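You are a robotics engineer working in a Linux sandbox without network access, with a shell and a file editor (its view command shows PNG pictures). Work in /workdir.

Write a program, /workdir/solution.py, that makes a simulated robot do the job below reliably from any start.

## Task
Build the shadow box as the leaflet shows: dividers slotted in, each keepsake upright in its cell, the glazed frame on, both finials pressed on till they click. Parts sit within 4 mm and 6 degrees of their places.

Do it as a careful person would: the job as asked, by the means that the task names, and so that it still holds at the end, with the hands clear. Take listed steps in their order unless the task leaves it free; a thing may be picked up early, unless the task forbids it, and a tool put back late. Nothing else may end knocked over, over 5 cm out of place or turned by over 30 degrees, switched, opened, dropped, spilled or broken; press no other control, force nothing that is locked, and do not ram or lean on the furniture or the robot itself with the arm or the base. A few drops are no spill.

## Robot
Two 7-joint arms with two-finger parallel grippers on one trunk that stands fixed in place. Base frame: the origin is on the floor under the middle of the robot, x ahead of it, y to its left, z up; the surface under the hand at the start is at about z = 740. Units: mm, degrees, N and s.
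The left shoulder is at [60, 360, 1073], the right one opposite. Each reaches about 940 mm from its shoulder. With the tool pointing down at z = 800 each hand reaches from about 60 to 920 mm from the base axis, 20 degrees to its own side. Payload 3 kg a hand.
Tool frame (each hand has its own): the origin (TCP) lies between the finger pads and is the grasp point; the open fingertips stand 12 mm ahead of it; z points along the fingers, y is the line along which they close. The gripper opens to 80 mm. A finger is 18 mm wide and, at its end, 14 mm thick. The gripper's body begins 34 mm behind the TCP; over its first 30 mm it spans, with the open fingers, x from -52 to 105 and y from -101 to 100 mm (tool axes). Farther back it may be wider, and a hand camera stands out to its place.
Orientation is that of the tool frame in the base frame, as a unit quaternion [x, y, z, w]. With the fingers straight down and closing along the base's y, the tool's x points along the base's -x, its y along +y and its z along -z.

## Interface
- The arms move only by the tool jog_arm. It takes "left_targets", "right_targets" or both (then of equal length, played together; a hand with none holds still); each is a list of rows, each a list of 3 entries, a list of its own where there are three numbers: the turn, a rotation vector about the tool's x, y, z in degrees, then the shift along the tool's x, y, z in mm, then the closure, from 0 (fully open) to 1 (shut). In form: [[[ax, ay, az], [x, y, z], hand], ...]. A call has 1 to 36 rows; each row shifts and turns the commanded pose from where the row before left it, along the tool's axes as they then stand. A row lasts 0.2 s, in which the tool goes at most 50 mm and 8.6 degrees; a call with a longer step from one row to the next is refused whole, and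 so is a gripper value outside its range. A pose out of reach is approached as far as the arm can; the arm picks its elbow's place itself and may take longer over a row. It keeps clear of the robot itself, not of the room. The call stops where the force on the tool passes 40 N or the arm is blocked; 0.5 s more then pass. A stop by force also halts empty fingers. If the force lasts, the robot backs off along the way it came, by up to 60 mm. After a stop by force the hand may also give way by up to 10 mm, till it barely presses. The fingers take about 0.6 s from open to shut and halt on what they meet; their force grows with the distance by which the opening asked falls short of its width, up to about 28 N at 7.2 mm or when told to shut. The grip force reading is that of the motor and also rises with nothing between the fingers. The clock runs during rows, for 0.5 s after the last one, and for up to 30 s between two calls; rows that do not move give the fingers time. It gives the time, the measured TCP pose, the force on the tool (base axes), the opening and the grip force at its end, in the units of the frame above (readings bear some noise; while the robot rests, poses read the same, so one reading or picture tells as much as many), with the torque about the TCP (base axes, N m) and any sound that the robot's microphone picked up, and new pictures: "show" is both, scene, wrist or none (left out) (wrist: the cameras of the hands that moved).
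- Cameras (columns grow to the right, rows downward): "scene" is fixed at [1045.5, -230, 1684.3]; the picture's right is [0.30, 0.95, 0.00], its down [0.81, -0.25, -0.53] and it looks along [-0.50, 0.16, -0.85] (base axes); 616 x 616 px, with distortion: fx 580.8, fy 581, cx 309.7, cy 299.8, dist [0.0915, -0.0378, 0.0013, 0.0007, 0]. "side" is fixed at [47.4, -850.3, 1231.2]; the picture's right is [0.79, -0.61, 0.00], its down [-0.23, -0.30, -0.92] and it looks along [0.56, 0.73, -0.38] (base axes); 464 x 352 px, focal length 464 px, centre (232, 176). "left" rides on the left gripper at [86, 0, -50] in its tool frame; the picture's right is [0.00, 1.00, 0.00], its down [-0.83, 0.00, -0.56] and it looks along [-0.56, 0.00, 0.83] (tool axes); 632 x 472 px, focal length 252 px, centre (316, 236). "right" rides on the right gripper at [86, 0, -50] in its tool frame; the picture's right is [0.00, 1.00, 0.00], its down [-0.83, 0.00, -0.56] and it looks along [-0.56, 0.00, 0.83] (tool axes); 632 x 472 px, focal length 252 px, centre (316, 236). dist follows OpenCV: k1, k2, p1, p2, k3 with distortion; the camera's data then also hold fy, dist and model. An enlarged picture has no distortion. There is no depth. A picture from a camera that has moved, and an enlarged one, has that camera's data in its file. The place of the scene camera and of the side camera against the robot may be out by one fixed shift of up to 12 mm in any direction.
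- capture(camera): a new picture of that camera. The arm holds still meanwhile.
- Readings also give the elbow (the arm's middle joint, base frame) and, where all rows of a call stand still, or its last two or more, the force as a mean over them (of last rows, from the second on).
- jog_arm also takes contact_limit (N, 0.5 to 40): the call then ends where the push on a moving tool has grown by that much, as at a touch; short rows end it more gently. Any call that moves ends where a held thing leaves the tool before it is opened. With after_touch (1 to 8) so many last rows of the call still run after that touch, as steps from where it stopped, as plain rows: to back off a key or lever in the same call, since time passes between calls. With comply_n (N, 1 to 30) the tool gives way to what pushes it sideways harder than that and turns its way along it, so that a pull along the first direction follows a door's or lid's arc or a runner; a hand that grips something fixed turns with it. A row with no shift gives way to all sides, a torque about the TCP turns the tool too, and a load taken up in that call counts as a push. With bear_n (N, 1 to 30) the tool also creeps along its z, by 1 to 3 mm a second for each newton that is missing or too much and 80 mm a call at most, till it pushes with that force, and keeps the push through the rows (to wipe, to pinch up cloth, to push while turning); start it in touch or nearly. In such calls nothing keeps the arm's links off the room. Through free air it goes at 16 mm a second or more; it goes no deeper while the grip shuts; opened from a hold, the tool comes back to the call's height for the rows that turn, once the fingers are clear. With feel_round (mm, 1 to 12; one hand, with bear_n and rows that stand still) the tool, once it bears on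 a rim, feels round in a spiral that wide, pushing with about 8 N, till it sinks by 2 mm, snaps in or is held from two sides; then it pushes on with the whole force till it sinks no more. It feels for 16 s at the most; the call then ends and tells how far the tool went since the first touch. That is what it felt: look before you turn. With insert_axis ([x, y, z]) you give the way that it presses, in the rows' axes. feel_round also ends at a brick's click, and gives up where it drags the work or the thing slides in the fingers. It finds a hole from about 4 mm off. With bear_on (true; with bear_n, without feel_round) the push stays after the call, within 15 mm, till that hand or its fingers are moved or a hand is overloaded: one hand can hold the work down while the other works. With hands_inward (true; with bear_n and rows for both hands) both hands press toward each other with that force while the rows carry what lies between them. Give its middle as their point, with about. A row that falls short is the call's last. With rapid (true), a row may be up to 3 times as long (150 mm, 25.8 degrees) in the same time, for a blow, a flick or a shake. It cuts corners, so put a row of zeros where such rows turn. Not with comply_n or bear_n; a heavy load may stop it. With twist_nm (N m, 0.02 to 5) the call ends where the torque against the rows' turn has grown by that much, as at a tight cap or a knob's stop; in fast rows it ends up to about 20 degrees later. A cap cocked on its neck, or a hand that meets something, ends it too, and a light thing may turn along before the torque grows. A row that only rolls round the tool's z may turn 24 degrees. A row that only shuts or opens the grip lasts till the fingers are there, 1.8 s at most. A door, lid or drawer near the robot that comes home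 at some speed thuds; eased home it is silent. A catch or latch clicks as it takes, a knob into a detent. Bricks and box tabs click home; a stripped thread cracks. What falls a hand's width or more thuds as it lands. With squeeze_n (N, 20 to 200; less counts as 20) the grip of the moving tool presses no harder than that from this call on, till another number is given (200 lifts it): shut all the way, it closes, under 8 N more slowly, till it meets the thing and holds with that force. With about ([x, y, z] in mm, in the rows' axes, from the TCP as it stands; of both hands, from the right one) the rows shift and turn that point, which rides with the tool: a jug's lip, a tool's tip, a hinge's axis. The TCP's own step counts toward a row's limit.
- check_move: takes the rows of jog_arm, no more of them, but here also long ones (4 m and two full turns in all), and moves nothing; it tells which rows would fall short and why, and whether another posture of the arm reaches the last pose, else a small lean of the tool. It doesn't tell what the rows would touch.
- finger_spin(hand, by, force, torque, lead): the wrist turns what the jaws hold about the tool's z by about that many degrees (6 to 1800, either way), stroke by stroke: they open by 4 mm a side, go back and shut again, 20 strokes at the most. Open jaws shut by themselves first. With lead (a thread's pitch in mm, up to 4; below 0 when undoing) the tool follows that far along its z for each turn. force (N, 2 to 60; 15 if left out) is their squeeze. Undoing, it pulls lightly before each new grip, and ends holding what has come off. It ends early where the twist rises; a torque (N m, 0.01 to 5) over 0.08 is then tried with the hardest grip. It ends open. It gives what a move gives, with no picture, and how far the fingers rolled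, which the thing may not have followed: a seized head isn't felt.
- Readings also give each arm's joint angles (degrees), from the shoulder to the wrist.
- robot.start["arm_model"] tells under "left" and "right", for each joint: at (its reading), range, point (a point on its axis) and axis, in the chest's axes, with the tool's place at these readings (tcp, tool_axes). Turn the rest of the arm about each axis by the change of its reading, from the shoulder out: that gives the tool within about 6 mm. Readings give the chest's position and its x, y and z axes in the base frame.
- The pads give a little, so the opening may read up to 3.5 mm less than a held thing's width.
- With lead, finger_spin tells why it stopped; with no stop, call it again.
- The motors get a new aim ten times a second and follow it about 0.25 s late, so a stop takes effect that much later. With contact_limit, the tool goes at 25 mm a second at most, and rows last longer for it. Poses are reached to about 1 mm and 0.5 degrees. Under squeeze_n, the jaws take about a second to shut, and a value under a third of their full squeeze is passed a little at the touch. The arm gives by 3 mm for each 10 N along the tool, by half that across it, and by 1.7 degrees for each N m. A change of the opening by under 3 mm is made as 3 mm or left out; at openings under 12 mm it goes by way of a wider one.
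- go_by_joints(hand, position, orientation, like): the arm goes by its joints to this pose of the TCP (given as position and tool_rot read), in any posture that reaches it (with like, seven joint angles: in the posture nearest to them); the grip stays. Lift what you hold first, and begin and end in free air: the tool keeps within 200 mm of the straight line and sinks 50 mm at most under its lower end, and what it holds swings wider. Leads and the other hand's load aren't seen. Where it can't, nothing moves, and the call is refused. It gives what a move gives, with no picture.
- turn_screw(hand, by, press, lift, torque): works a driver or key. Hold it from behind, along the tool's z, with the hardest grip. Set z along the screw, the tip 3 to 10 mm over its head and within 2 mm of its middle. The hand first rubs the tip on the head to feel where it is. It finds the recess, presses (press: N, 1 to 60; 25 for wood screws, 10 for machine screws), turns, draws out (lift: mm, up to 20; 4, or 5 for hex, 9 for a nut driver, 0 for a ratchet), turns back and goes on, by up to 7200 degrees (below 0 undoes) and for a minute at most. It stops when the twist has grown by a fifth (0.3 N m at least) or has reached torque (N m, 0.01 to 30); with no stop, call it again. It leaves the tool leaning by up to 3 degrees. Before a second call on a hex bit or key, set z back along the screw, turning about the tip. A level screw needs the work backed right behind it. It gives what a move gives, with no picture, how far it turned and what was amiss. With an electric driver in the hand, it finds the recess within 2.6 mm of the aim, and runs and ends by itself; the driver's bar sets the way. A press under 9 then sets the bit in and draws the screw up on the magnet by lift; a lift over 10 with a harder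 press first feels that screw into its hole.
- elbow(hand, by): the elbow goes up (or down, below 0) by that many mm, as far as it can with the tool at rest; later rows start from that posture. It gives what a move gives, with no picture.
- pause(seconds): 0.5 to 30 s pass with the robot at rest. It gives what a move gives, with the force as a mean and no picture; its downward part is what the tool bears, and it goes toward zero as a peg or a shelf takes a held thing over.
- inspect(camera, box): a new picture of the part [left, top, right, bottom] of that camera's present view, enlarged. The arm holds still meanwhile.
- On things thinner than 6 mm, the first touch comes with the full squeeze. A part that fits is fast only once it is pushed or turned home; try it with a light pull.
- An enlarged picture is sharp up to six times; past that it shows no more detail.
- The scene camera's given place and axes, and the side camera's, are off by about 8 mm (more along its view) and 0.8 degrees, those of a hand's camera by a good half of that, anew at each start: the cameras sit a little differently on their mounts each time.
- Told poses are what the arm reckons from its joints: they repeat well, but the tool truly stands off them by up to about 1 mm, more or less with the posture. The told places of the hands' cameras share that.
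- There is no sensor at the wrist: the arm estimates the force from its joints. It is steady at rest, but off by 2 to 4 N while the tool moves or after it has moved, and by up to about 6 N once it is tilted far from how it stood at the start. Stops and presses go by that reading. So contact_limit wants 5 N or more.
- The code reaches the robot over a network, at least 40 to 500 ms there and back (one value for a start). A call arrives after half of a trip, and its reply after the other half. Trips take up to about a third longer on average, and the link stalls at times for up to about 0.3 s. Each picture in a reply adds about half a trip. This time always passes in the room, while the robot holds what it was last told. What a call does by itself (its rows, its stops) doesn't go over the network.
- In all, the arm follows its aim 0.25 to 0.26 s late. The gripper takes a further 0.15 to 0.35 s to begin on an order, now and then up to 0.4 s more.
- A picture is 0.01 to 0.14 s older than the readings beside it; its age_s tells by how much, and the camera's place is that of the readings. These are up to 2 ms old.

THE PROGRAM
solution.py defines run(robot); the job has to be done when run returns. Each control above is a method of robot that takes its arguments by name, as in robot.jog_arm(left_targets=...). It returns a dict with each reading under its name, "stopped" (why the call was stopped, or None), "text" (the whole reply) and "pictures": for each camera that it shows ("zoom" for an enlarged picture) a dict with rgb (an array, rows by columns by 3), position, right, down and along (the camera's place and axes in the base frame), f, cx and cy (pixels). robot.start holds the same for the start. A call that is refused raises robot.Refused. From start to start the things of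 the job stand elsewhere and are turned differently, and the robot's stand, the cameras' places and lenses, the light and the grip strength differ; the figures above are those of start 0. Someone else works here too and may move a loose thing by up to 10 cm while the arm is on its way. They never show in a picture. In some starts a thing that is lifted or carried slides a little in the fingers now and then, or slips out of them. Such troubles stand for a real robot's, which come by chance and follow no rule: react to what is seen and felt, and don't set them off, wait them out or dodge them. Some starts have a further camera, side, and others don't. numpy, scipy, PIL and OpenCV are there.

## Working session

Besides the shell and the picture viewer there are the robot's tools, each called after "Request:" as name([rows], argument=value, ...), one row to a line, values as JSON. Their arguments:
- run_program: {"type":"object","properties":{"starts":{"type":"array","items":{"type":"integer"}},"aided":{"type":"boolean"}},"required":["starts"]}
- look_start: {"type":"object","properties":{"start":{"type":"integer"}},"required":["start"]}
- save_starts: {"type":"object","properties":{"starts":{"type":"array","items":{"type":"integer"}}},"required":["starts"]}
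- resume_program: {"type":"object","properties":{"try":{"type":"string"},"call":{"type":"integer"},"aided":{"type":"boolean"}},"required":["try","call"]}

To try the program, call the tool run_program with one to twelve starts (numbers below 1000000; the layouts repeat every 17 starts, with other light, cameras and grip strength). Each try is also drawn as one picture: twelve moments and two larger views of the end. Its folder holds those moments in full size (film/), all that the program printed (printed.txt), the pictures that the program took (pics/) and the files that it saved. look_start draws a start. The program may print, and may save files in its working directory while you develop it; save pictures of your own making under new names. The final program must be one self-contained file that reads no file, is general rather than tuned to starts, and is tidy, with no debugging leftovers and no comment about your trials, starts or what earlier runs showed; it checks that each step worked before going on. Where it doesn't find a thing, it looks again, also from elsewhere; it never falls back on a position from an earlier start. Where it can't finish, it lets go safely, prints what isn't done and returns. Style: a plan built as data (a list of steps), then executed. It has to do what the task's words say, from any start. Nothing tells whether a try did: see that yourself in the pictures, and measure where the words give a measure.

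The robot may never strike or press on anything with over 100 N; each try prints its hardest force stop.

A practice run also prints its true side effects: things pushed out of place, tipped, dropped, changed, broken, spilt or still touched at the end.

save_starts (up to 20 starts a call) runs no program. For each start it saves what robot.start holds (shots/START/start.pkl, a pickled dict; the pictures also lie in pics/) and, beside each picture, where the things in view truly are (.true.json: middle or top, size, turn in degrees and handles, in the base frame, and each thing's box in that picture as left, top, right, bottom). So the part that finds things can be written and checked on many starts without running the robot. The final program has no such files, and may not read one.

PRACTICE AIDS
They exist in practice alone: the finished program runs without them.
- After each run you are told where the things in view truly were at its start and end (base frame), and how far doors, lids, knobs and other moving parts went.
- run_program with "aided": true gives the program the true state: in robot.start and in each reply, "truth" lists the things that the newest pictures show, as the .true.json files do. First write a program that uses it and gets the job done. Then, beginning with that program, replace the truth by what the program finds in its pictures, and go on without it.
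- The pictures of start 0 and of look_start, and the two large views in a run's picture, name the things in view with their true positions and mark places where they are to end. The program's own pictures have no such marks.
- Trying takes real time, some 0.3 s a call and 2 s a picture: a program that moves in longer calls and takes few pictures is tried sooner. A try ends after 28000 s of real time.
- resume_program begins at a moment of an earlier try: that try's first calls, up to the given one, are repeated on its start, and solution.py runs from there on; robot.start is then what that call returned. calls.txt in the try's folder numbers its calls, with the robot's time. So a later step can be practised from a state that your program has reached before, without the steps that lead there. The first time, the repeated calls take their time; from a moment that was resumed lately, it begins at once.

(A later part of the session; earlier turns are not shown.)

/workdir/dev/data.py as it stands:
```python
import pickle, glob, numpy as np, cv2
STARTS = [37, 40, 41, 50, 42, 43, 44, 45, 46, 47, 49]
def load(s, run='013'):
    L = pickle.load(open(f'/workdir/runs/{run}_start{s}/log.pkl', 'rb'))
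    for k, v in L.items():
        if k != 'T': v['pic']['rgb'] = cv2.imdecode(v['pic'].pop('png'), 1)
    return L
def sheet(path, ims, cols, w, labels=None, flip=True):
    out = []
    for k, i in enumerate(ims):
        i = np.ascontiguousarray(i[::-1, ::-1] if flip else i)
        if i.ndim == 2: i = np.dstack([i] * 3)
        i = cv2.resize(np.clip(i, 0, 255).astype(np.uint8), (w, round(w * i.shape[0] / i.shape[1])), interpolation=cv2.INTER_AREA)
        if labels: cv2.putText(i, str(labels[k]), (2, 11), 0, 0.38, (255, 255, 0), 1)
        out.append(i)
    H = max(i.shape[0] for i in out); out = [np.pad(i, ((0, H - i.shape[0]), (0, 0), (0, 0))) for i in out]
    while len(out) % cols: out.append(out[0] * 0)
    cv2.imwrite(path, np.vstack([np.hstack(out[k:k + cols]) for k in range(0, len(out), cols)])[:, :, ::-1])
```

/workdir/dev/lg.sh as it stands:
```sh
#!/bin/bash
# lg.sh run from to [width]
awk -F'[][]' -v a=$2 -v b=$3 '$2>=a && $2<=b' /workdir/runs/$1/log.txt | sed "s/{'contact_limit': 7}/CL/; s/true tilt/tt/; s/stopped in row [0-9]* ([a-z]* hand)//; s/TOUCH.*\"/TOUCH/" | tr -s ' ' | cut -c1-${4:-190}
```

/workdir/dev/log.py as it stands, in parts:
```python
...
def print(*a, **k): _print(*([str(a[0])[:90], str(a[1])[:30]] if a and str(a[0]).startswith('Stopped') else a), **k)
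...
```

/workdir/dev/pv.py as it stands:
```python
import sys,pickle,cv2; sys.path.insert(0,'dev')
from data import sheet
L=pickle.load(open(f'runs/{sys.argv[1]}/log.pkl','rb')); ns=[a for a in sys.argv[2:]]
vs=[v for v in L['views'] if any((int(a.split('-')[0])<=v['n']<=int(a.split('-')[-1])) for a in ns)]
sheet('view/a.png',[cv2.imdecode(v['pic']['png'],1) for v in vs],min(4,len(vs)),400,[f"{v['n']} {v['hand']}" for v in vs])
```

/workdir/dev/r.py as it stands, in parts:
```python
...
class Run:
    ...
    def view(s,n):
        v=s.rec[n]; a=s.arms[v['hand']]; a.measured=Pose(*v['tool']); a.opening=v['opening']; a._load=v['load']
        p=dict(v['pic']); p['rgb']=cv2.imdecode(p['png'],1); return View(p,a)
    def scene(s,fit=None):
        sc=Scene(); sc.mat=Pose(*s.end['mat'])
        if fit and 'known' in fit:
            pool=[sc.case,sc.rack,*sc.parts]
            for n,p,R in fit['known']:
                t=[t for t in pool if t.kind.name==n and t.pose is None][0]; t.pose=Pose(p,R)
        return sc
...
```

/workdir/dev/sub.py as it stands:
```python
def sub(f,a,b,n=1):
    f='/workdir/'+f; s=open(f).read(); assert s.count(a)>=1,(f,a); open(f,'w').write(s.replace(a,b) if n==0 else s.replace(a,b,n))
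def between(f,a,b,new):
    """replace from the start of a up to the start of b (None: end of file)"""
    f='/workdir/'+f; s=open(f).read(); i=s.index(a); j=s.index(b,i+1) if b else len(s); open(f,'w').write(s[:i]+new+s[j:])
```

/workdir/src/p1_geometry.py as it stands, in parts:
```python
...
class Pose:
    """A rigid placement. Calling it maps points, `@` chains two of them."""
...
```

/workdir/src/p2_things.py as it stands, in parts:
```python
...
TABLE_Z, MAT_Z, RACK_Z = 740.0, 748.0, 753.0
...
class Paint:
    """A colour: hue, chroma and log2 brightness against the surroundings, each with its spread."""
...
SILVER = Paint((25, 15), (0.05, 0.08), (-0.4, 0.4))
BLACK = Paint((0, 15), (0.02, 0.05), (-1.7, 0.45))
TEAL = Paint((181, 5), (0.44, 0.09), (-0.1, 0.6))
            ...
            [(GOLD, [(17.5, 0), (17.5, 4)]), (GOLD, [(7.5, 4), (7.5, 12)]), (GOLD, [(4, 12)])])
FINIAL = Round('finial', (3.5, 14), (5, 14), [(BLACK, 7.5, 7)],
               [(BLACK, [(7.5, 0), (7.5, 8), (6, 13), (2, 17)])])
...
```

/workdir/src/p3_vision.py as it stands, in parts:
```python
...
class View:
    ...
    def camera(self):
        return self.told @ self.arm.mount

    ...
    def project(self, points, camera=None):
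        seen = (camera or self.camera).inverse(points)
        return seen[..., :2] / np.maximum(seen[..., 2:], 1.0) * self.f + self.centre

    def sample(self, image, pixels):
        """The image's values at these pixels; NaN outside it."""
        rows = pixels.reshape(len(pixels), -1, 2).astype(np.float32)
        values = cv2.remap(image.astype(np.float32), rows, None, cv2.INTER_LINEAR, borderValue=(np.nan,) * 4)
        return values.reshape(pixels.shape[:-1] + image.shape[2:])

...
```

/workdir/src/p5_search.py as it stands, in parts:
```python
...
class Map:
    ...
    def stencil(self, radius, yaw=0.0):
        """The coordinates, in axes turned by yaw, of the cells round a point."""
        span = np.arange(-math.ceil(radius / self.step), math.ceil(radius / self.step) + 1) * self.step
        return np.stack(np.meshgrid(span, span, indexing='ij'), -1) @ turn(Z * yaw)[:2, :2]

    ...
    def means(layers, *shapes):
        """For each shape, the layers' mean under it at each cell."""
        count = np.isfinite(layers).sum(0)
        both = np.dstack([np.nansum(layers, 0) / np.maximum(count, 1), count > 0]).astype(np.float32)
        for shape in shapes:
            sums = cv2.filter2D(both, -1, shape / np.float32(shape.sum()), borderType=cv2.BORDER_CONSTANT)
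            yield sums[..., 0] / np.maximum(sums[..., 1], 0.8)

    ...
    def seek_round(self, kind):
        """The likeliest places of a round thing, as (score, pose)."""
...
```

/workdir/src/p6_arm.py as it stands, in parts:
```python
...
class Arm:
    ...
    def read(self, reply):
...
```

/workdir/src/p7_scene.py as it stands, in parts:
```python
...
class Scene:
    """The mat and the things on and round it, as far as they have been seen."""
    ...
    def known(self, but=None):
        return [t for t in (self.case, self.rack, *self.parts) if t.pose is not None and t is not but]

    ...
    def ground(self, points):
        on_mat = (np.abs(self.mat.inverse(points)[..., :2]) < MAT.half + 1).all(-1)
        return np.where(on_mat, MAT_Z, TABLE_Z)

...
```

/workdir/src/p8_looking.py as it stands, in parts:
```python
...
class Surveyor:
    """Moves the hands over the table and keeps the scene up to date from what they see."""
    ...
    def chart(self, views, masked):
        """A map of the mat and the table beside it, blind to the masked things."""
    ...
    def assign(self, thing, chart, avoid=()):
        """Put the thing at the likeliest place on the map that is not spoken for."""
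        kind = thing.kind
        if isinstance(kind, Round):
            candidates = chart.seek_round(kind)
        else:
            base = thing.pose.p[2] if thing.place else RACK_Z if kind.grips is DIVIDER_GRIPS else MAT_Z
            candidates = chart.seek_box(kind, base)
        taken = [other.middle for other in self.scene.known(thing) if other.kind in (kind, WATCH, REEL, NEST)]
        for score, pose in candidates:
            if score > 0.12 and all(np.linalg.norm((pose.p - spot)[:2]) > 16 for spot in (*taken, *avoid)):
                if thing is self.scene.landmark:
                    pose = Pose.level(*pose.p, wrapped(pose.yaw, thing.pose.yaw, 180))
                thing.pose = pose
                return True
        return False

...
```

```bash
cd /workdir && dev/lg.sh 020_start129 856 930 190 | uniq | grep -v 'edges' | grep -v align; echo; dev/lg.sh 020_start132 770 1060 170 | uniq | grep -v 'edges' | grep -v align | grep -v elbow | head -50
```

```text
[856] transfer right cost 5.4 open 29 drop 0 grip [ 0. 0. 15.5] pick [ 463.6 -134.5 763.4] [ 0. 0. 0. 72.] put [535.7 104.8 810. ] [ 0. -0. 0. 2.1]
[863] jog right CL [463.1, -134.3, 763.2] F [-0.6, 0.1, 3.2] w 28.6 []
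[865] picked w 13.8 short [ 0.1 0. -0.6]
[873] jog right CL [535.8, 105.0, 810.8] F [-1.8, -0.2, 1.6] w 13.8 [": TOUCH]
[880] examined glazed frame [539.5 2. 782. ] yaw -87.9 tilt 0.0 ERR [ 0.5 1. -0.2] tt 0 yaw -88.0
[887] round finial [883, 885, 887] shift [-2.1 0.7 0.7] tilt 3 like [2. 1.6 1.9] ERR [-0.4 0.7 1.1] tt 0 yaw -61.0
[887] examined finial [533.9 105.7 796.5] yaw 0.0 tilt 0.0 ERR [-0.1 0.7 1. ] tt 0 yaw -61.0
[887] misplacement [2. 2.]
[893] jog left {'contact_limit': 5} [536.5, 104.8, 824.7] F [-1.4, 0.7, 1.2] w 0.0 [": TOUCH]
[894] jog left {'bear_n': 20} [538.2, 103.9, 823.6] F [-2.5, 1.7, 19.7] w 0.0 []
[895] jog left {'bear_n': 30} [538.5, 103.7, 823.4] F [-5.7, 3.6, 28.8] w 0.0 []
[896] jog left {} [535.9, 105.1, 844.6] F [-0.7, 1.4, 0.8] w 0.0 ['heard: snap']
[901] examined glazed frame [539.7 1.4 782. ] yaw -87.7 tilt 0.0 ERR [-0.3 0.4 -0.2] tt 0 yaw -88.0
[908] round finial [904, 906, 908] shift [-1. 0.3 0.1] tilt 2 like [2.1 1.4 2.1] ERR [-0.3 0.2 0.1] tt 0 yaw -63.0
[908] examined finial [534.9 105.3 794.5] yaw 0.0 tilt 0.0 ERR [-0.1 0.3 0. ] tt 0 yaw -63.0
[908] misplacement [1.2 0. ]
[913] jog left {'contact_limit': 5} [535.7, 104.2, 823.6] F [0.2, 0.6, 2.1] w 0.0 [": TOUCH]
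[914] jog left {'bear_n': 20} [536.2, 104.0, 823.3] F [-5.1, 4.0, 19.6] w 0.0 []
[915] jog left {'bear_n': 30} [536.5, 103.6, 823.1] F [-6.3, 5.9, 30.4] w 0.0 []
[921] examined glazed frame [540.3 1.1 782. ] yaw -87.8 tilt 0.0 ERR [ 0.3 0.1 -0.2] tt 0 yaw -88.0
[928] round finial [924, 926, 928] shift [-0.3 0.6 0.2] tilt 3 like [2.1 1.4 2. ] ERR [0.4 0.9 0.2] tt 0 yaw -63.0
[928] examined finial [535.5 105. 794.5] yaw 0.0 tilt 0.0 ERR [0.5 1. 0. ] tt 0 yaw -63.0
[928] misplacement [1.3 0. ]

[783] assign finial True [801.3 341.9 746. ] yaw 0.0 tilt 0.0
[790] round finial [786, 788, 790] shift [ 4.9 -3.6 -11.5] tilt 27 like [ 1. 0.7 -0. ] ERR [335.2 384.3 -5. ] tt 0 yaw -2.0
[816] assign finial True [ 601.3 -108.1 746. ] yaw 0.0 tilt 0.0
[823] round finial [819, 821, 823] shift [ 19.9 8.5 -23.6] tilt 76 like [ 0.9 -0.1 0.9] ERR [150.1 -53.6 -17.1] tt 0 yaw -2.0
[851] assign finial True [603.3 117.9 746. ] yaw 0.0 tilt 0.0
[858] round finial [854, 856, 858] shift [-1.5 -9.8 -5.9] tilt 36 like [0.8 0.8 1.6] ERR [130.8 154.1 0.6] tt 0 yaw -2.0
[884] assign finial True [399.3 155.9 746. ] yaw 0.0 tilt 0.0
[884] SETBACK the finial was not found
[891] examined glazed frame [692.2 -0.6 782. ] yaw -89.3 tilt 0.0 ERR [ 0.2 -0.6 -0.2] tt 0 yaw 90.0
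[898] round finial [894, 896, 898] shift [ 82.2 -43.1 -16.4] tilt 115 like [0. 0. 0.] ERR [ 10.5 158.8 -9.9] tt 0 yaw -2.0
[903] assign finial True [601.3 117.9 746. ] yaw 0.0 tilt 0.0
[910] round finial [906, 908, 910] shift [ 28.9 -6.1 -38.1] tilt 22 like [ 1.6 -0.3 0. ] ERR [159.2 157.8 -31.6] tt 0 yaw -2.0
[915] assign finial True [599.3 -48.1 746. ] yaw 0.0 tilt 0.0
[922] round finial [918, 920, 922] shift [ 9.2 -23.5 -38.7] tilt 36 like [0. 0. 0.2] ERR [137.4 -25.6 -32.2] tt 0 yaw -2.0
[949] assign finial True [801.3 341.9 746. ] yaw 0.0 tilt 0.0
[956] round finial [952, 954, 956] shift [ 4.7 -2. -13.3] tilt 38 like [1. 0.7 0. ] ERR [335. 385.9 -6.8] tt 0 yaw -2.0
[984] assign finial True [ 601.3 -108.1 746. ] yaw 0.0 tilt 0.0
[991] round finial [987, 989, 991] shift [ 22.5 10.2 -26.7] tilt 81 like [ 0.8 -0.1 1.1] ERR [152.8 -51.9 -20.2] tt 0 yaw -2.0
[1018] assign finial True [801.3 97.9 746. ] yaw 0.0 tilt 0.0
[1025] round finial [1021, 1023, 1025] shift [-6.2 -4. 2.2] tilt 41 like [1.1 0.7 0. ] ERR [324. 139.9 8.7] tt 0 yaw -2.0
[1052] assign finial True [401.3 155.9 746. ] yaw 0.0 tilt 0.0
[1052] SETBACK the finial was not found
[1059] examined glazed frame [692.4 -0.5 782. ] yaw -89.3 tilt 0.0 ERR [ 0.4 -0.5 -0.2] tt 0 yaw 90.0
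```

```bash
cd /workdir && cat src/p4* src/p5*
```

```text
# ---------------------------------------------------------------- round things


class Patch:
    """The part of a view round a thing, with each pixel's odds for each of its paints."""

    SIZE = 140
    LOW, BIN, BINS = np.array([-1, -1, -3]), np.array([0.025, 0.025, 0.12]), (80, 80, 42)

    def __init__(self, view, kind, pose, reach, hulls):
        middle = pose(kind.middle)
        distance = np.linalg.norm(middle - view.camera.p)
        outline = view.project(middle + (kind.radius + reach + 6) * SPHERE)
        self.origin, self.zoom = outline.min(0), self.SIZE / np.ptp(outline, axis=0)
        pixels = np.dstack(np.meshgrid(*[np.arange(self.SIZE)] * 2)) / self.zoom + self.origin
        colours = view.sample(view.colours(distance) * view.clear_of(hulls)[..., None], pixels)
        self.seen, self.colours = np.isfinite(colours[..., 0]), np.nan_to_num(colours)
        bins = np.clip((self.colours - self.LOW) / self.BIN, 0, np.array(self.BINS) - 1).astype(int)
        self.bins = np.ravel_multi_index(np.moveaxis(bins, 2, 0), self.BINS)
        steps = [np.linalg.norm(np.diff(colours * (3, 3, 1), axis=axis), axis=2) for axis in (0, 1)]
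        steps = [np.nan_to_num(step) for step in steps]
        self.edges = [60 * np.clip(step - gaussian_filter(step, 3), 0, 0.1) for step in steps]
        self.view, self.camera, self.kind = view, view.camera, kind
        self.per_mm = self.SIZE / (2 * (kind.radius + reach + 6))
        self.learn(pose, reach)

    def labels(self, pose):
        """For each pixel, the number of the layer of the thing that it would show, else 0."""
        image = np.zeros((self.SIZE, self.SIZE), np.uint8)
        eye_height = (self.camera.p - pose.p) @ pose.R[:, 2]
        for number in np.argsort(-np.abs(self.kind.layer_heights - eye_height)):
            pixels = self.view.project(pose(self.kind.rings[number]), self.camera)
            fill_hull(image, (pixels - self.origin) * self.zoom, int(number) + 1)
        return image

    def density(self, where):
        counts = np.bincount(self.bins[where & self.seen], minlength=math.prod(self.BINS))
        smooth = gaussian_filter(counts.reshape(self.BINS).astype(np.float32), 1.0, truncate=3)
        return smooth.ravel()[self.bins] / (counts.sum() + 30) / self.BIN.prod()

    def learn(self, pose, doubt):
        """Learn the colours round the thing and, once its pose is in little doubt, on it."""
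        labels = self.labels(pose)
        away = cv2.distanceTransform((labels == 0).astype(np.uint8), cv2.DIST_L2, 3) / self.per_mm
        ground = self.density((away > doubt) & (away < doubt + 8)) + 0.3
        odds = [np.zeros(labels.shape)]
        for number, (paint, _) in enumerate(self.kind.layers, 1):
            density = paint.density(self.colours)
            if doubt < 2:
                core = cv2.erode((labels == number).astype(np.uint8), np.ones((5, 5))) > 0
                density = 0.3 * density + 0.7 * self.density(core)
            odds.append(np.clip(np.log((density + 0.3) / ground), -3, 3) * self.seen)
        self.odds = np.stack(odds).astype(np.float32)

    def evidence(self, pose):
        """The summed log odds, by area in mm^2, for the thing being at this pose."""
        labels = self.labels(pose)
        outline = sum(edge[np.diff(labels, axis=axis) != 0].sum() for axis, edge in enumerate(self.edges))
        return (np.take_along_axis(self.odds, labels[None], 0).sum() + outline) / self.per_mm ** 2

    def likeness(self, pose):
        """The mean log odds where the thing would show; 0 if too little of it is in view."""
        labels = self.labels(pose)
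        shown = max(((labels > 0) & self.seen).sum(), 0.5 * (self.kind.radius * self.per_mm) ** 2)
        return np.take_along_axis(self.odds, labels[None], 0).sum() / shown


def climb(patches, pose, steps):
    """The best pose nearby; `steps` are first steps along x, y, z and about two axes, 0 for none."""
    steps, kind = np.array(steps, float), patches[0].kind
    free = np.diag(steps)[steps > 0]

    def moved(x):
        change = x @ free
        R = pose.R @ turn([*change[3:], 0])
        return Pose(pose(kind.middle) + change[:3] - R @ kind.middle, R)

    def cost(x):
        return -sum(patch.evidence(moved(x)) for patch in patches)

    simplex = np.vstack([np.zeros(len(free)), np.eye(len(free))])
    best = minimize(cost, simplex[0], method='Nelder-Mead',
                    options={'initial_simplex': simplex, 'xatol': 0.04, 'fatol': np.inf, 'maxfev': 260})
    return moved(best.x)


def fit_round(patches, pose, reach):
    """The pose of a round thing near this one, whichever way up it lies; upright in case of doubt."""
    kind = patches[0].kind

    def merit(guess):
        evidence = sum(patch.evidence(guess) for patch in patches)
        return evidence - 0.08 * abs(evidence) * (guess.tilt > 60)

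    pose = climb(patches, pose, (reach / 2, reach / 2, 2, 0, 0))
    overturned = [-Z, *(turn(axis * tilt) @ Z for axis in CIRCLE[::3] for tilt in (70, 115))]
    for doubt in (1.5, 0.75):
        middle = pose(kind.middle)
        guesses = sorted((kind.lying(middle, axis) for axis in overturned), key=merit)[-3:]
        guesses += [pose, kind.lying(middle, Z)]
        pose = max((climb(patches, guess, (1.5, 1.5, 1.5, 15, 15)) for guess in guesses), key=merit)
        for patch in patches:
            patch.learn(pose, doubt)
    return climb(patches, pose, (0.6, 0.6, 0.6, 4, 4))


# ---------------------------------------------------------------- searching the table


class Map:
    """Views laid onto a horizontal grid, to look for shapes by their true size and colour."""

    def __init__(self, views, low, high, step, hulls=()):
        self.step, self.views = step, views
        axes = [np.arange(a, b, step) for a, b in zip(low[:2], high[:2])]
        self.xy = np.stack(np.meshgrid(*axes, indexing='ij'), -1)
        self.colours = [view.colours(130) * view.clear_of(hulls)[..., None] for view in views]

    def layers(self, paint, *heights):
        """For each view, how well each cell shows the paint at all these heights; NaN if unseen."""
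        layers = []
        for view, colours in zip(self.views, self.colours):
            match, layer = paint.match(colours), 1.0
            for z in heights:
                points = np.dstack([self.xy, np.full(self.xy.shape[:2], z)])
                steep = np.linalg.norm(points - view.camera.p, axis=2) < 1.9 * (view.camera.p[2] - z)
                layer = layer * np.where(steep, view.sample(match, view.project(points)), np.nan)
            layers.append(layer)
        return np.array(layers, np.float32)

    def stencil(self, radius, yaw=0.0):
        """The coordinates, in axes turned by yaw, of the cells round a point."""
        span = np.arange(-math.ceil(radius / self.step), math.ceil(radius / self.step) + 1) * self.step
        return np.stack(np.meshgrid(span, span, indexing='ij'), -1) @ turn(Z * yaw)[:2, :2]

    @staticmethod
    def means(layers, *shapes):
        """For each shape, the layers' mean under it at each cell."""
        count = np.isfinite(layers).sum(0)
        both = np.dstack([np.nansum(layers, 0) / np.maximum(count, 1), count > 0]).astype(np.float32)
        for shape in shapes:
            sums = cv2.filter2D(both, -1, shape / np.float32(shape.sum()), borderType=cv2.BORDER_CONSTANT)
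            yield sums[..., 0] / np.maximum(sums[..., 1], 0.8)

    def peaks(self, score, count):
        for _ in range(count):
            cell = np.unravel_index(score.argmax(), score.shape)
            yield cell
            score = np.where(np.linalg.norm(self.xy - self.xy[cell], axis=2) < 25, -1, score)

    def seek_round(self, kind):
        """The likeliest places of a round thing, as (score, pose)."""
        scores = []
        for paint, radius, height in kind.marks:
            distance = np.linalg.norm(self.stencil(radius + 16), axis=2)
            on, beside = self.means(self.layers(paint, MAT_Z - 2 + height), distance <= radius,
                                    (distance > radius + 7) & (distance < radius + 16))
            scores.append(on - beside)
        score = (scores[0] + np.mean(scores, 0)) / 2
        return [(score[cell], Pose((*self.xy[cell], MAT_Z - 2))) for cell in self.peaks(score, 5)]

    def seek_box(self, kind, base, yaws=range(0, 180, 3)):
        """The likeliest places of a box, as (score, pose); a box looks the same turned half round."""
        heights = (10, 24) if kind.grips is DIVIDER_GRIPS else (kind.height,)
        layers = self.layers(kind.paint, *(base + height for height in heights))
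        band = kind.half[0] - kind.inside[0] if kind.inside else np.inf
        scores = []
        for yaw in yaws:
            along, across = np.moveaxis(kind.half - np.abs(self.stencil(np.hypot(*kind.half) + 20, yaw)), 2, 0)
            depth = np.minimum(along, across)
            flanks = [(np.abs(along + 10) < 5) & (across >= 0), (np.abs(across + 10) < 5) & (along >= 0),
                      np.abs(depth - band - 22) < 8]
            on, *beside = self.means(layers, (depth >= 0) & (depth <= band), *(f for f in flanks if f.any()))
            scores.append(on - np.max(beside, 0))
        score, best = np.max(scores, 0), np.argmax(scores, 0)
        return [(score[cell], Pose.level(*self.xy[cell], base, yaws[best[cell]])) for cell in self.peaks(score, 3)]
```

```bash
cd /workdir && dev/lg.sh 020_start121 340 420 170 | uniq | grep -v 'edges' | grep -v align; echo; dev/lg.sh 020_start129 929 1072 170 | uniq | grep -E 'STEP|SETB|examined fin|heard|ASIDE|force|transfer' | head -30;  dev/lg.sh 020_start132 1335 1360 220 | uniq | grep -v 'edges' | grep -v align
```

```text
[340] examined case [590. -0.1 748. ] yaw -90.9 tilt 0.0 ERR [ 0.5 -0.2 0.5] tt 0 yaw -91.0
[345] examined long divider [561.2 -0.1 751.4] yaw -90.5 tilt 1.5 ERR [ 0.1 -1.5 -2.1] tt 0 yaw -91.0
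[345] misplacement [1.5 5.1]
[351] transfer left cost 3.8 open 18.5 drop 0 grip [ 0. 0. 25.] pick [561.1 -0.8 776.4] [ 1.5 -0. 0. -90.5] put [561. 0.4 779. ] [ -0. 0. 0. -90.9]
[355] jog left CL [561.9, -0.9, 775.8] F [0.1, 0.4, -0.4] w 18.0 []
[357] picked w 0.0 short [ 0.1 0. -0.8]
[358] jog left {} [561.4, -1.2, 798.1] F [0.6, 1.5, -0.4] w 0.0 [': the held thing left the tool; the commanded pose is now the measured one']
[358] SETBACK : the held thing left the tool; the commanded pose is now the measured one
[365] examined case [590.9 0.2 748. ] yaw -90.8 tilt 0.0 ERR [0.4 0. 0.5] tt 0 yaw -91.0
[370] examined long divider [560.9 -1.2 751.1] yaw -91.7 tilt 1.8 ERR [-0.1 -1.6 -2.4] tt 0 yaw -91.0
[370] misplacement [3.6 6. ]
[376] transfer left cost 3.8 open 18.5 drop 0 grip [ 0. 0. 25.] pick [560.9 -2. 776.1] [ 1.8 -0. 0. -91.7] put [561.9 0.6 779. ] [ -0. 0. 0. -90.8]
[383] jog left CL [560.8, -1.1, 776.2] F [0.0, 0.8, -0.3] w 18.4 []
[385] picked w 3.2 short [-0.9 0. 0.2]
[391] jog left CL [562.7, 0.8, 803.9] F [-0.9, 1.1, 1.3] w 3.2 [": TOUCH]
[397] jog left CL [561.0, 0.5, 778.3] F [0.5, 0.7, -0.2] w 3.2 []
[404] examined case [589.8 0. 748. ] yaw -91.2 tilt 0.0 ERR [ 0.3 -0.1 0.5] tt 0 yaw -91.0
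[409] examined long divider [561.2 -1. 754. ] yaw -91.1 tilt 0.0 ERR [ 0.2 -2. 0.5] tt 0 yaw -91.0
[409] misplacement [1.7 0. ]
[409] STEP 2 short divider at (33, 0) in the case
[414] examined short divider [662. 269.9 753. ] yaw 89.7 tilt 0.0 ERR [ 0. -0.1 0.5] tt 0 yaw -90.0
[414] misplacement [422.3 1. ]
[420] transfer left cost 3.4 open 18.5 drop 0 grip [ 0. 0. 25.] pick [662. 269.9 778. ] [ 0. 0. -0. -90.3] put [589.1 -32.9 779. ] [ 0. 0. -0. -1.2]

[950] examined finial [536.1 104.8 794.7] yaw 0.0 tilt 0.0 ERR [0.1 0.8 0.2] tt 0 yaw -63.0
[970] examined finial [536.9 104.5 794.6] yaw 0.0 tilt 0.0 ERR [-0.1 0.5 0.1] tt 0 yaw -63.0
[992] examined finial [537.5 104.3 794.8] yaw 0.0 tilt 0.0 ERR [0.5 1.3 0.3] tt 0 yaw -63.0
[1014] examined finial [538.3 104.1 794.9] yaw 0.0 tilt 0.0 ERR [0.3 1.1 0.4] tt 0 yaw -63.0
[1036] examined finial [538.8 103.4 794.8] yaw 0.0 tilt 0.0 ERR [-0.2 0.4 0.3] tt 0 yaw -63.0
[1058] examined finial [539.5 103.4 794.7] yaw 0.0 tilt 0.0 ERR [0.5 0.4 0.2] tt 0 yaw -64.0
[1068] SETBACK no hand can get at the finial
[1337] assign finial True [ 601.3 -102.1 746. ] yaw 0.0 tilt 0.0
[1344] round finial [1340, 1342, 1344] shift [ 3.2 -5.6 13.5] tilt 1 like [1.9 0. 1.5] ERR [133.5 -61.7 20. ] tt 0 yaw -2.0
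[1344] examined finial [ 604.5 -107.7 759.3] yaw 0.0 tilt 0.0 ERR [133.5 -61.7 19.8] tt 0 yaw -2.0
[1344] misplacement [88.7 35.2]
[1348] elbow {'hand': 'right', 'by': 150} [-7.0, -435.0, 1384.0] [-4.9, -410.2, 1388.9] ['right hand out of reach, approached as far as the arm can: row 1']
[1352] transfer right cost 20.5 open 29 drop 0 grip [-3.7 0. 16.7] pick [ 602.4 -110.7 776. ] [ 19.4 -14.1 0. 54. ] put [ 689.4 -103.8 811.2] [ 0.3 -24. 0. 0.7]
[1353] jog right {} [598.8, -121.2, 802.3] F [-1.1, -0.8, 0.9] w 29.4 [': the force on the tool passed its limit at 40 N (the readings are from after the stop); the commanded pose is now the measured one']
[1353] SETBACK : the force on the tool passed its limit at 40 N (the readings are from after the stop); the commanded pose is now the measured one
[1360] examined glazed frame [692.6 -0.5 782. ] yaw -89.5 tilt 0.0 ERR [ 0.6 -0.5 -0.2] tt 0 yaw 90.0
```

```bash
cd /workdir && cat > dev/t_f.py <<'EOF'
exec(open('dev/r.py').read())
import os,re
def sweep_views(R):
    n0=R.L['states'][0][0]
    ns=[n for n in sorted(R.rec) if 0<n<=n0 and R.rec[n]['pic']['f']<300]
    return [R.view(n) for n in ns][-12:]
def scene0(R):
    sc=Scene(); st=R.L['states'][0][1]; sc.mat=Pose(*st['mat'])
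    for t,(p,q) in zip((sc.case,sc.rack,*sc.parts),st['things']): t.pose=p and Pose(*p)
    return sc
def chart0(R):
    sc=scene0(R); s=Surveyor.__new__(Surveyor); s.scene=sc
    return s.chart(sweep_views(R),[t for t in sc.known() if t.kind.solids]),sc
if __name__=='__main__':
  for d in sorted(glob.glob('runs/019_*')+glob.glob('runs/020_*')):
    R=Run(os.path.basename(d))
    if 0 not in R.L['states']: continue
    ch,sc=chart0(R)
    T=[t for v in R.L['views'][:25] for t in (v['truth'] or []) if 'finial' in t['name']][:1]
    print(d[5:],T and T[0]['centre'],' '.join(f"{s:.2f}@{p.p[0]:.0f},{p.p[1]:.0f}" for s,p in ch.seek_round(FINIAL)))
EOF
python dev/t_f.py; python dev/pv.py 020_start132 33-60
```

```text
019_start102 [565.0, -189.0, 756.0] 0.87@481,-342 0.72@567,-188 0.71@751,320 0.67@653,298 0.65@717,318
019_start105 [452.0, -73.0, 756.0] 0.90@453,-71 0.87@449,-213 0.70@655,295 0.68@749,317 0.67@747,43
019_start106 [327.0, -193.0, 756.0] 0.96@370,-366 0.95@328,-192 0.78@510,144 0.77@600,318 0.74@406,74
019_start108 [368.0, -141.0, 756.0] 0.97@377,-366 0.84@371,-140 0.75@327,-356 0.74@603,318 0.73@231,4
019_start109 [427.0, -181.0, 756.0] 0.93@428,-181 0.88@436,-61 0.76@702,367 0.76@508,123 0.71@634,377
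019_start110 [425.0, -336.0, 748.0] 0.73@750,319 0.65@734,77 0.63@682,327 0.63@652,297 0.62@716,319
019_start112 [349.0, -327.0, 756.0] 0.94@434,-259 0.73@650,367 0.72@348,-325 0.70@616,369 0.63@580,379
019_start117 [751.0, -186.0, 756.0] 0.93@574,-313 0.85@752,-185 0.73@656,73 0.68@852,319 0.65@598,159
019_start118 [587.0, -23.0, 756.0] 0.80@587,-22 0.74@657,176 0.69@851,416 0.64@783,430 0.61@759,396
020_start119 [565.0, -189.0, 756.0] 0.90@479,-341 0.78@751,319 0.75@567,-185 0.67@717,319 0.66@735,77
020_start120 [453.0, 17.0, 756.0] 0.82@453,18 0.80@403,-52 0.77@701,368 0.69@603,348 0.68@633,378
020_start121 [437.0, -275.0, 756.0] 0.96@437,-273 0.83@489,-287 0.73@509,125 0.72@701,367 0.70@669,367
020_start123 [327.0, -193.0, 756.0] 0.96@371,-365 0.94@327,-191 0.74@601,319 0.70@227,5 0.69@567,319
020_start124 [277.0, 30.0, 748.0] 0.90@388,-393 0.77@506,141 0.75@602,317 0.72@568,319 0.67@406,69
020_start125 [368.0, -141.0, 756.0] 0.93@374,-365 0.88@368,-139 0.76@324,-353 0.73@602,319 0.67@568,317
020_start126 [427.0, -181.0, 756.0] 0.92@427,-180 0.86@435,-60 0.76@507,124 0.74@701,366 0.71@667,368
020_start127 [425.0, -336.0, 748.0] 0.77@751,318 0.71@717,318 0.69@735,76 0.69@683,328 0.62@559,70
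020_start128 [613.0, -130.0, 756.0] 0.86@614,-129 0.77@752,369 0.76@718,-135 0.74@718,369 0.71@682,377
020_start129 [349.0, -327.0, 756.0] 0.95@433,-260 0.73@651,366 0.73@349,-322 0.73@617,368 0.66@583,380
020_start131 [355.0, 0.0, 756.0] 0.93@369,-341 0.92@355,1 0.86@225,-37 0.71@567,371 0.71@601,367
020_start132 [471.0, -46.0, 748.0] 0.69@733,382 0.62@801,366 0.61@787,122 0.61@605,122 0.60@699,378
```

View /workdir/view/a.png

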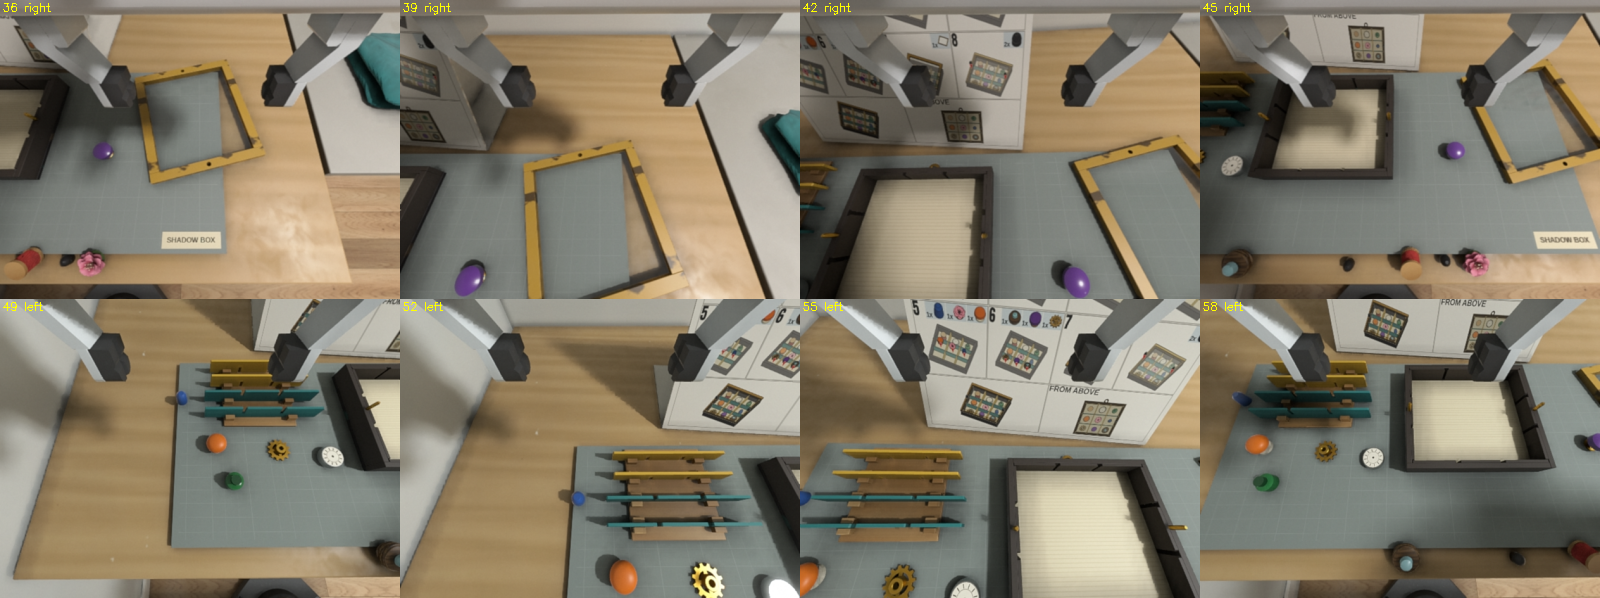

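```bash
cd /workdir && cat > dev/t_g.py <<'EOF'
exec(open('dev/t_f.py').read().split("if __name__")[0])
np.set_printoptions(precision=2)
for name,pts in [('020_start132',[(471,-46),(733,382),(801,366),(605,122)]),('020_start127',[(425,-336),(751,318),(735,76)]),('020_start124',[(277,30),(388,-393),(506,141),(406,69)]),('020_start129',[(349,-327),(433,-260),(651,366)]),('020_start119',[(565,-189),(479,-341),(751,319)]),('020_start131',[(355,0),(225,-37)])]:
    R=Run(name); ch,sc=chart0(R)
    for p in pts:
        z=sc.ground(np.array([*p,0.]))+7; P=np.array([*p,z]); out=[]
        for v,c in zip(ch.views,ch.colours):
            if np.linalg.norm(P-v.camera.p)<1.9*(v.camera.p[2]-z):
                s=v.sample(c,v.project(np.vstack([P+CIRCLE*2,P+CIRCLE*4.5])))
                if np.isfinite(s).all(): out.append(str(np.median(s,0)))
        print(name[-3:],p,z,' '.join(out))
EOF
python dev/t_g.py
```

```text
132 (471, -46) 747.0 [ 0.12  0.04 -1.72] [ 0.13  0.04 -1.89] [ 0.11  0.01 -1.35] [ 0.14  0.03 -1.52] [ 0.09  0.   -1.53] [ 0.09  0.02 -1.45]
132 (733, 382) 755.0 [-0.01  0.01 -0.91] [-0.01  0.01 -0.86]
132 (801, 366) 755.0 [ 0.02  0.03 -0.83]
132 (605, 122) 755.0 [ 0.02  0.04 -1.37] [ 0.02  0.03 -1.34]
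127 (425, -336) 747.0 [ 0.12  0.02 -1.73] [ 0.15  0.06 -2.24] [ 0.08 -0.   -1.49] [ 0.14  0.04 -2.35]
127 (751, 318) 755.0 [-0.01  0.   -0.92] [-0.    0.01 -1.02] [-0.    0.01 -0.96]
127 (735, 76) 755.0 [ 0.02  0.02 -1.03] [ 0.01  0.02 -1.01] [ 0.01  0.02 -0.93]
124 (277, 30) 747.0 [ 0.1   0.02 -2.16] [ 0.09  0.03 -1.89] [ 0.06 -0.   -1.39] [ 0.05 -0.02 -1.46] [ 0.07  0.01 -1.85]
124 (388, -393) 755.0 [ 0.04  0.   -1.99] [ 0.05  0.02 -2.26] [ 0.04 -0.01 -1.71] [ 0.05  0.01 -2.26]
124 (506, 141) 755.0 
124 (406, 69) 755.0 [ 0.    0.02 -0.93]
129 (349, -327) 755.0 [ 0.06 -0.   -1.54] [ 0.08  0.02 -2.22] [ 0.07 -0.   -1.56] [ 0.08  0.02 -2.33]
129 (433, -260) 755.0 [ 0.04 -0.   -2.03] [ 0.03 -0.02 -1.62] [ 0.04  0.   -2.11] [ 0.02 -0.03 -1.53] [ 0.04  0.   -2.05]
129 (651, 366) 755.0 
119 (565, -189) 755.0 [ 0.03 -0.   -2.41] [ 0.   -0.02 -1.85] [ 0.02 -0.04 -1.25] [ 0.   -0.03 -1.58]
119 (479, -341) 755.0 [ 0.03 -0.01 -1.82] [ 0.03 -0.01 -2.24] [ 0.05 -0.02 -1.6 ] [ 0.03 -0.01 -2.08]
119 (751, 319) 755.0 [-0.01 -0.   -0.78] [-0.01  0.01 -1.01] [ 0.01  0.02 -1.  ]
131 (355, 0) 755.0 [ 0.04 -0.   -1.95] [ 0.03 -0.01 -1.88] [ 0.01 -0.02 -1.69] [ 0.01 -0.01 -1.83] [ 0.01 -0.03 -1.61] [ 0.03 -0.02 -1.94]
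131 (225, -37) 747.0 [ 0.06  0.   -0.95]
```

```bash
cd /workdir && cat dev/sub.py && python - <<'EOF'
exec(open('dev/sub.py').read())
sub('src/p2_things.py',"BLACK = Paint((0, 15), (0.02, 0.05), (-1.7, 0.45))","BLACK = Paint((10, 15), (0.05, 0.06), (-1.8, 0.45))\nBLACKER_THAN_SHADE = Paint((10, 15), (0.06, 0.07), (-2.0, 0.3))")
sub('src/p2_things.py',"[(BLACK, 7.5, 7)]","[(BLACKER_THAN_SHADE, 7, 7)]")
sub('src/p5_search.py',"points = np.dstack([self.xy, np.full(self.xy.shape[:2], z)])","points = self.at(z)")
sub('src/p5_search.py',"    def layers(self, paint, *heights):","""    def at(self, heights):
        return np.dstack([self.xy, np.broadcast_to(heights, self.xy.shape[:2])])

    def layers(self, paint, *heights):""")
sub('src/p5_search.py',"""    def seek_round(self, kind):
        \"\"\"The likeliest places of a round thing, as (score, pose).\"\"\"""","""    def seek_round(self, kind, ground):
        \"\"\"The likeliest places of a round thing, as (score, pose), given the ground's height at each cell.\"\"\"""")
sub('src/p5_search.py',"self.layers(paint, MAT_Z - 2 + height)","self.layers(paint, ground + height)")
sub('src/p5_search.py',"Pose((*self.xy[cell], MAT_Z - 2))","Pose((*self.xy[cell], ground[cell]))")
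sub('src/p8_looking.py',"chart.seek_round(kind)","chart.seek_round(kind, self.scene.ground(chart.at(0)))")
sub('dev/t_f.py',"ch.seek_round(FINIAL)","ch.seek_round(FINIAL,sc.ground(ch.at(0)))")
EOF
python dev/t_f.py
```

```text
def sub(f,a,b,n=1):
    f='/workdir/'+f; s=open(f).read(); assert s.count(a)>=1,(f,a); open(f,'w').write(s.replace(a,b) if n==0 else s.replace(a,b,n))
def between(f,a,b,new):
    """replace from the start of a up to the start of b (None: end of file)"""
    f='/workdir/'+f; s=open(f).read(); i=s.index(a); j=s.index(b,i+1) if b else len(s); open(f,'w').write(s[:i]+new+s[j:])
019_start102 [565.0, -189.0, 756.0] 0.88@481,-342 0.65@715,68 0.63@653,298 0.63@631,68 0.62@685,68
019_start105 [452.0, -73.0, 756.0] 0.89@449,-213 0.72@453,-69 0.64@695,35 0.63@727,35 0.61@653,37
019_start106 [327.0, -193.0, 756.0] 0.91@370,-366 0.88@328,-192 0.55@334,-92 0.51@410,68 0.46@504,296
019_start108 [368.0, -141.0, 756.0] 0.92@377,-364 0.84@369,-140 0.71@503,298 0.64@227,10 0.63@325,-356
019_start109 [427.0, -181.0, 756.0] 0.89@428,-181 0.83@434,-61 0.70@604,347 0.67@664,117 0.63@638,117
019_start110 [425.0, -336.0, 748.0] 0.64@652,297 0.64@426,-337 0.63@716,67 0.61@606,65 0.60@690,67
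019_start112 [349.0, -327.0, 756.0] 0.85@432,-261 0.85@348,-327 0.67@616,117 0.59@552,349 0.52@590,117
019_start117 [751.0, -186.0, 756.0] 0.89@574,-313 0.79@752,-187 0.66@654,67 0.65@802,67 0.62@702,67
019_start118 [587.0, -23.0, 756.0] 0.84@587,-22 0.83@545,-212 0.67@709,166 0.60@663,168 0.56@781,168
020_start119 [565.0, -189.0, 756.0] 0.91@479,-341 0.74@565,-185 0.68@717,67 0.65@619,67 0.61@687,69
020_start120 [453.0, 17.0, 756.0] 0.76@403,-52 0.75@603,348 0.64@453,18 0.64@667,116 0.59@641,116
020_start121 [437.0, -275.0, 756.0] 0.90@437,-273 0.89@489,-287 0.63@605,347 0.61@643,117 0.58@613,117
020_start123 [327.0, -193.0, 756.0] 0.91@371,-365 0.87@327,-191 0.67@503,299 0.63@223,11 0.61@331,-89
020_start124 [277.0, 30.0, 748.0] 0.90@388,-393 0.76@280,29 0.63@504,299 0.43@540,299 0.41@292,-137
020_start125 [368.0, -141.0, 756.0] 0.89@374,-363 0.85@368,-139 0.66@504,297 0.64@324,-355 0.56@570,69
020_start126 [427.0, -181.0, 756.0] 0.88@435,-60 0.86@427,-180 0.66@615,116 0.63@651,118 0.59@565,116
020_start127 [425.0, -336.0, 748.0] 0.66@707,68 0.64@427,-336 0.63@653,66 0.61@619,66 0.58@681,68
020_start128 [613.0, -130.0, 756.0] 0.85@718,-137 0.76@614,-129 0.67@718,117 0.65@654,347 0.64@562,115
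020_start129 [349.0, -327.0, 756.0] 0.88@433,-260 0.85@349,-324 0.69@611,116 0.57@585,116 0.55@555,348
020_start131 [355.0, 0.0, 756.0] 0.87@367,-343 0.80@355,1 0.64@503,347 0.55@537,347 0.44@221,-137
020_start132 [471.0, -46.0, 748.0] 0.69@473,-46 0.69@481,-186 0.65@607,118 0.64@689,116 0.64@769,118
```

```bash
cd /workdir && cat > dev/t_g.py <<'EOF'
exec(open('dev/t_f.py').read().split("if __name__")[0])
np.set_printoptions(precision=2)
FIN={0:[(565,-189),(480,-342)],1:[(453,17),(403,-52)],2:[(437,-275),(489,-287)],3:[(452,-73),(449,-213)],4:[(327,-193),(370,-366)],5:[(277,30),(388,-393)],6:[(368,-141),(375,-366)],7:[(427,-181),(435,-61)],8:[(425,-336),(0,0)],9:[(613,-130),(718,-135)],10:[(349,-327),(433,-260)],12:[(355,0),(369,-341)],13:[(471,-46),(481,-186)],15:[(751,-186),(574,-313)],16:[(587,-23),(545,-212)]}
def one(d):
    R=Run(os.path.basename(d))
    if 0 not in R.L['states']: return
    ch,sc=chart0(R); g=sc.ground(ch.at(0)); row=[]
    for k in [s.kind for s in PLAN[4:13]]+[FINIAL]:
        T=[t['centre'][:2] for v in R.L['views'][:25] for t in (v['truth'] or []) if _KEY.get(k.name,k.name) in t['name']][:1]
        if k is FINIAL: T=FIN[int(d[-3:])%17]
        c=ch.seek_round(k,g); ok=[min(np.linalg.norm(p.p[:2]-t) for t in T)<14 for s,p in c]
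        tr=[s for (s,p),o in zip(c,ok) if o]; fa=[s for (s,p),o in zip(c,ok) if not o]
        row.append(f"{(min(tr) if len(tr)>=len(T) else 0)*100:3.0f}/{max(fa)*100:<3.0f}")
        if k is FINIAL and len(tr)<2: row.append(str([(round(float(s),2),*p.p[:2].round().tolist()) for s,p in c[:3]]))
    return d[-3:]+' '+' '.join(row)
from multiprocessing import Pool
print('    '+' '.join(f'{s.kind.name[:7]:7}' for s in PLAN[4:13]))
with Pool(4) as P: print('\n'.join(filter(None,P.map(one,sorted(glob.glob('runs/019_*')+glob.glob('runs/020_*'))))))
EOF
python dev/t_g.py > /tmp/a.txt; python - <<'EOF'
exec(open('dev/sub.py').read())
between('src/p5_search.py',"            distance = np.linalg.norm(self.stencil(radius + 16), axis=2)","        score = (scores[0]","""            cells = self.stencil(radius + 16)
            distance = np.linalg.norm(cells, axis=2)
            ring = (distance > radius + 5) & (distance < radius + 16)
            sectors = (ring & (cells @ way[:2] > 0.87 * distance) for way in CIRCLE[::3])
            on, *beside = self.means(self.layers(paint, ground + height), distance <= radius, *sectors)
            scores.append(on - np.sort(beside, 0)[-3:].mean(0))
""")
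EOF
python dev/t_g.py > /tmp/b.txt; cut -c1-84 /tmp/a.txt | awk 'NR==1||NR>10'; cat /tmp/b.txt
```

```text
    ink bot watch f cotton  thimble rose    toadsto nest    china k cog    
119  96/0    99/31   41/16   96/4    98/13   98/1    73/15   92/0    92/10   74/68 
120  97/0    95/48   53/16   87/12   98/14   97/2    78/14   96/1    85/13   64/75 
121  93/0    91/39   34/18   89/8    87/15   96/0    76/14   97/1    93/5    89/63 
123  96/0    99/40   50/17   96/21   86/20   92/2    92/14   96/0    92/11   87/67 
124  83/0    61/32   52/16   96/6    74/22   98/2    82/14   98/0    49/12   76/63 
125  96/0    79/16   39/17   91/10   77/22   98/1    92/13   99/0    58/7    85/66 
126  91/0    92/30   42/17   80/9    82/14   97/4    88/15   98/1    88/13   86/66 
127  91/0    98/41   46/16   96/22   86/19   97/4    91/14   98/0    93/10    0/66  
128  95/0    90/46   55/16   87/17   92/14   95/2    90/14   97/1    92/12   76/67 
129  91/0    99/28   48/17   96/14   99/14   97/1    81/14   98/0    93/16   85/69 
131  92/0    95/36   41/16   97/12   94/17   97/3    80/14   97/0    90/14   80/64 
132  93/0    94/42   43/19   84/5    82/17   98/2    73/16   95/0    83/12   69/65 
    ink bot watch f cotton  thimble rose    toadsto nest    china k cog    
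102  85/0    99/22   35/11   89/5    95/8    96/1    62/8    90/0    93/9    53/61 
105  87/0    98/26   31/9    91/12   94/7    97/1    66/11   98/0    76/21   72/56 
106  89/0    98/32   53/10   92/15   82/23   90/1    92/10   96/0    83/8    82/46 
108  95/0    75/13   38/13   88/8    68/14   95/0    90/7    98/0    57/12   78/69 
109  84/0    89/18   40/10   80/7    73/10   97/3    88/8    98/1    86/10   82/67 
110  84/0    99/27   37/7    89/21   72/19   97/4    90/7    98/0    91/7     0/62  [(0.63, 426.0, -337.0), (0.62, 652.0, 297.0), (0.57, 418.0, -227.0)]
112  77/0    98/16   42/8    90/11   98/12   97/1    67/7    98/0    89/13   81/57 
117  79/0    94/34   65/10   86/7    95/17   97/2    89/10   86/0    91/10   76/47 
118  76/0    95/43   37/10   73/7    95/16   49/2    90/9    97/1    89/10   79/44 
119  89/0    99/29   32/10   92/4    97/6    97/1    64/7    90/0    92/9    66/59 
120  89/0    93/31   52/7    81/12   95/8    97/2    67/10   96/1    84/12   62/72 
121  86/0    91/36   27/10   88/7    80/9    96/0    67/7    97/1    92/5    82/60 
123  90/0    99/33   48/8    93/21   81/15   92/2    92/10   96/0    92/11   80/65 
124  76/0    61/28   52/7    92/6    69/12   98/2    68/8    98/0    49/12   74/62 
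125  95/0    79/14   38/7    87/10   70/13   98/1    91/7    98/0    58/7    80/64 
126  85/0    92/16   36/10   79/9    74/10   97/4    88/9    98/1    88/10   83/54 
127  85/0    98/27   36/7    90/22   73/19   97/4    90/7    97/0    93/8     0/55  [(0.62, 427.0, -336.0), (0.55, 421.0, -226.0), (0.5, 653.0, 296.0)]
128  86/0    90/29   54/7    85/17   87/10   90/2    90/10   97/1    90/10   73/60 
129  77/0    99/16   41/10   91/14   98/10   97/1    68/7    98/0    92/14   83/55 
131  82/0    95/25   31/7    94/11   88/12   96/3    69/6    96/0    90/14   77/63 
132  82/0    90/28   30/11   76/5    76/15   97/1    64/10   95/0    83/9    64/46 
```

```bash
cd /workdir && for d in runs/019_* runs/020_*; do awk -v d=${d#runs/} '/STEP/{s=$3; nm=$4} /transfer/{put=$0; sub(/.*put \[/,"",put); sub(/\].*/,"",put); split(put,P," "); ph=0} /picked/{ph=1} /jog.*contact_limit.: 7/ && /TOUCH/ && s>3 {z=$0; sub(/.*7\} \[/,"",z); sub(/\].*/,"",z); split(z,Q,", "); if (ph && Q[3]-P[3]>2) print d,$1,nm,Q[3]-P[3]; if(!ph) print d,$1,nm,"pick touch"}' $d/log.txt; done | head -40
```

```text
019_start117 [783] finial 6.3
019_start118 [1011] finial 4.4
019_start118 [1120] finial 8.6
020_start129 [678] glazed 2.9
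020_start132 [482] rose pick touch
020_start132 [536] toadstool 16
020_start132 [541] toadstool 16
020_start132 [2125] finial pick touch
```

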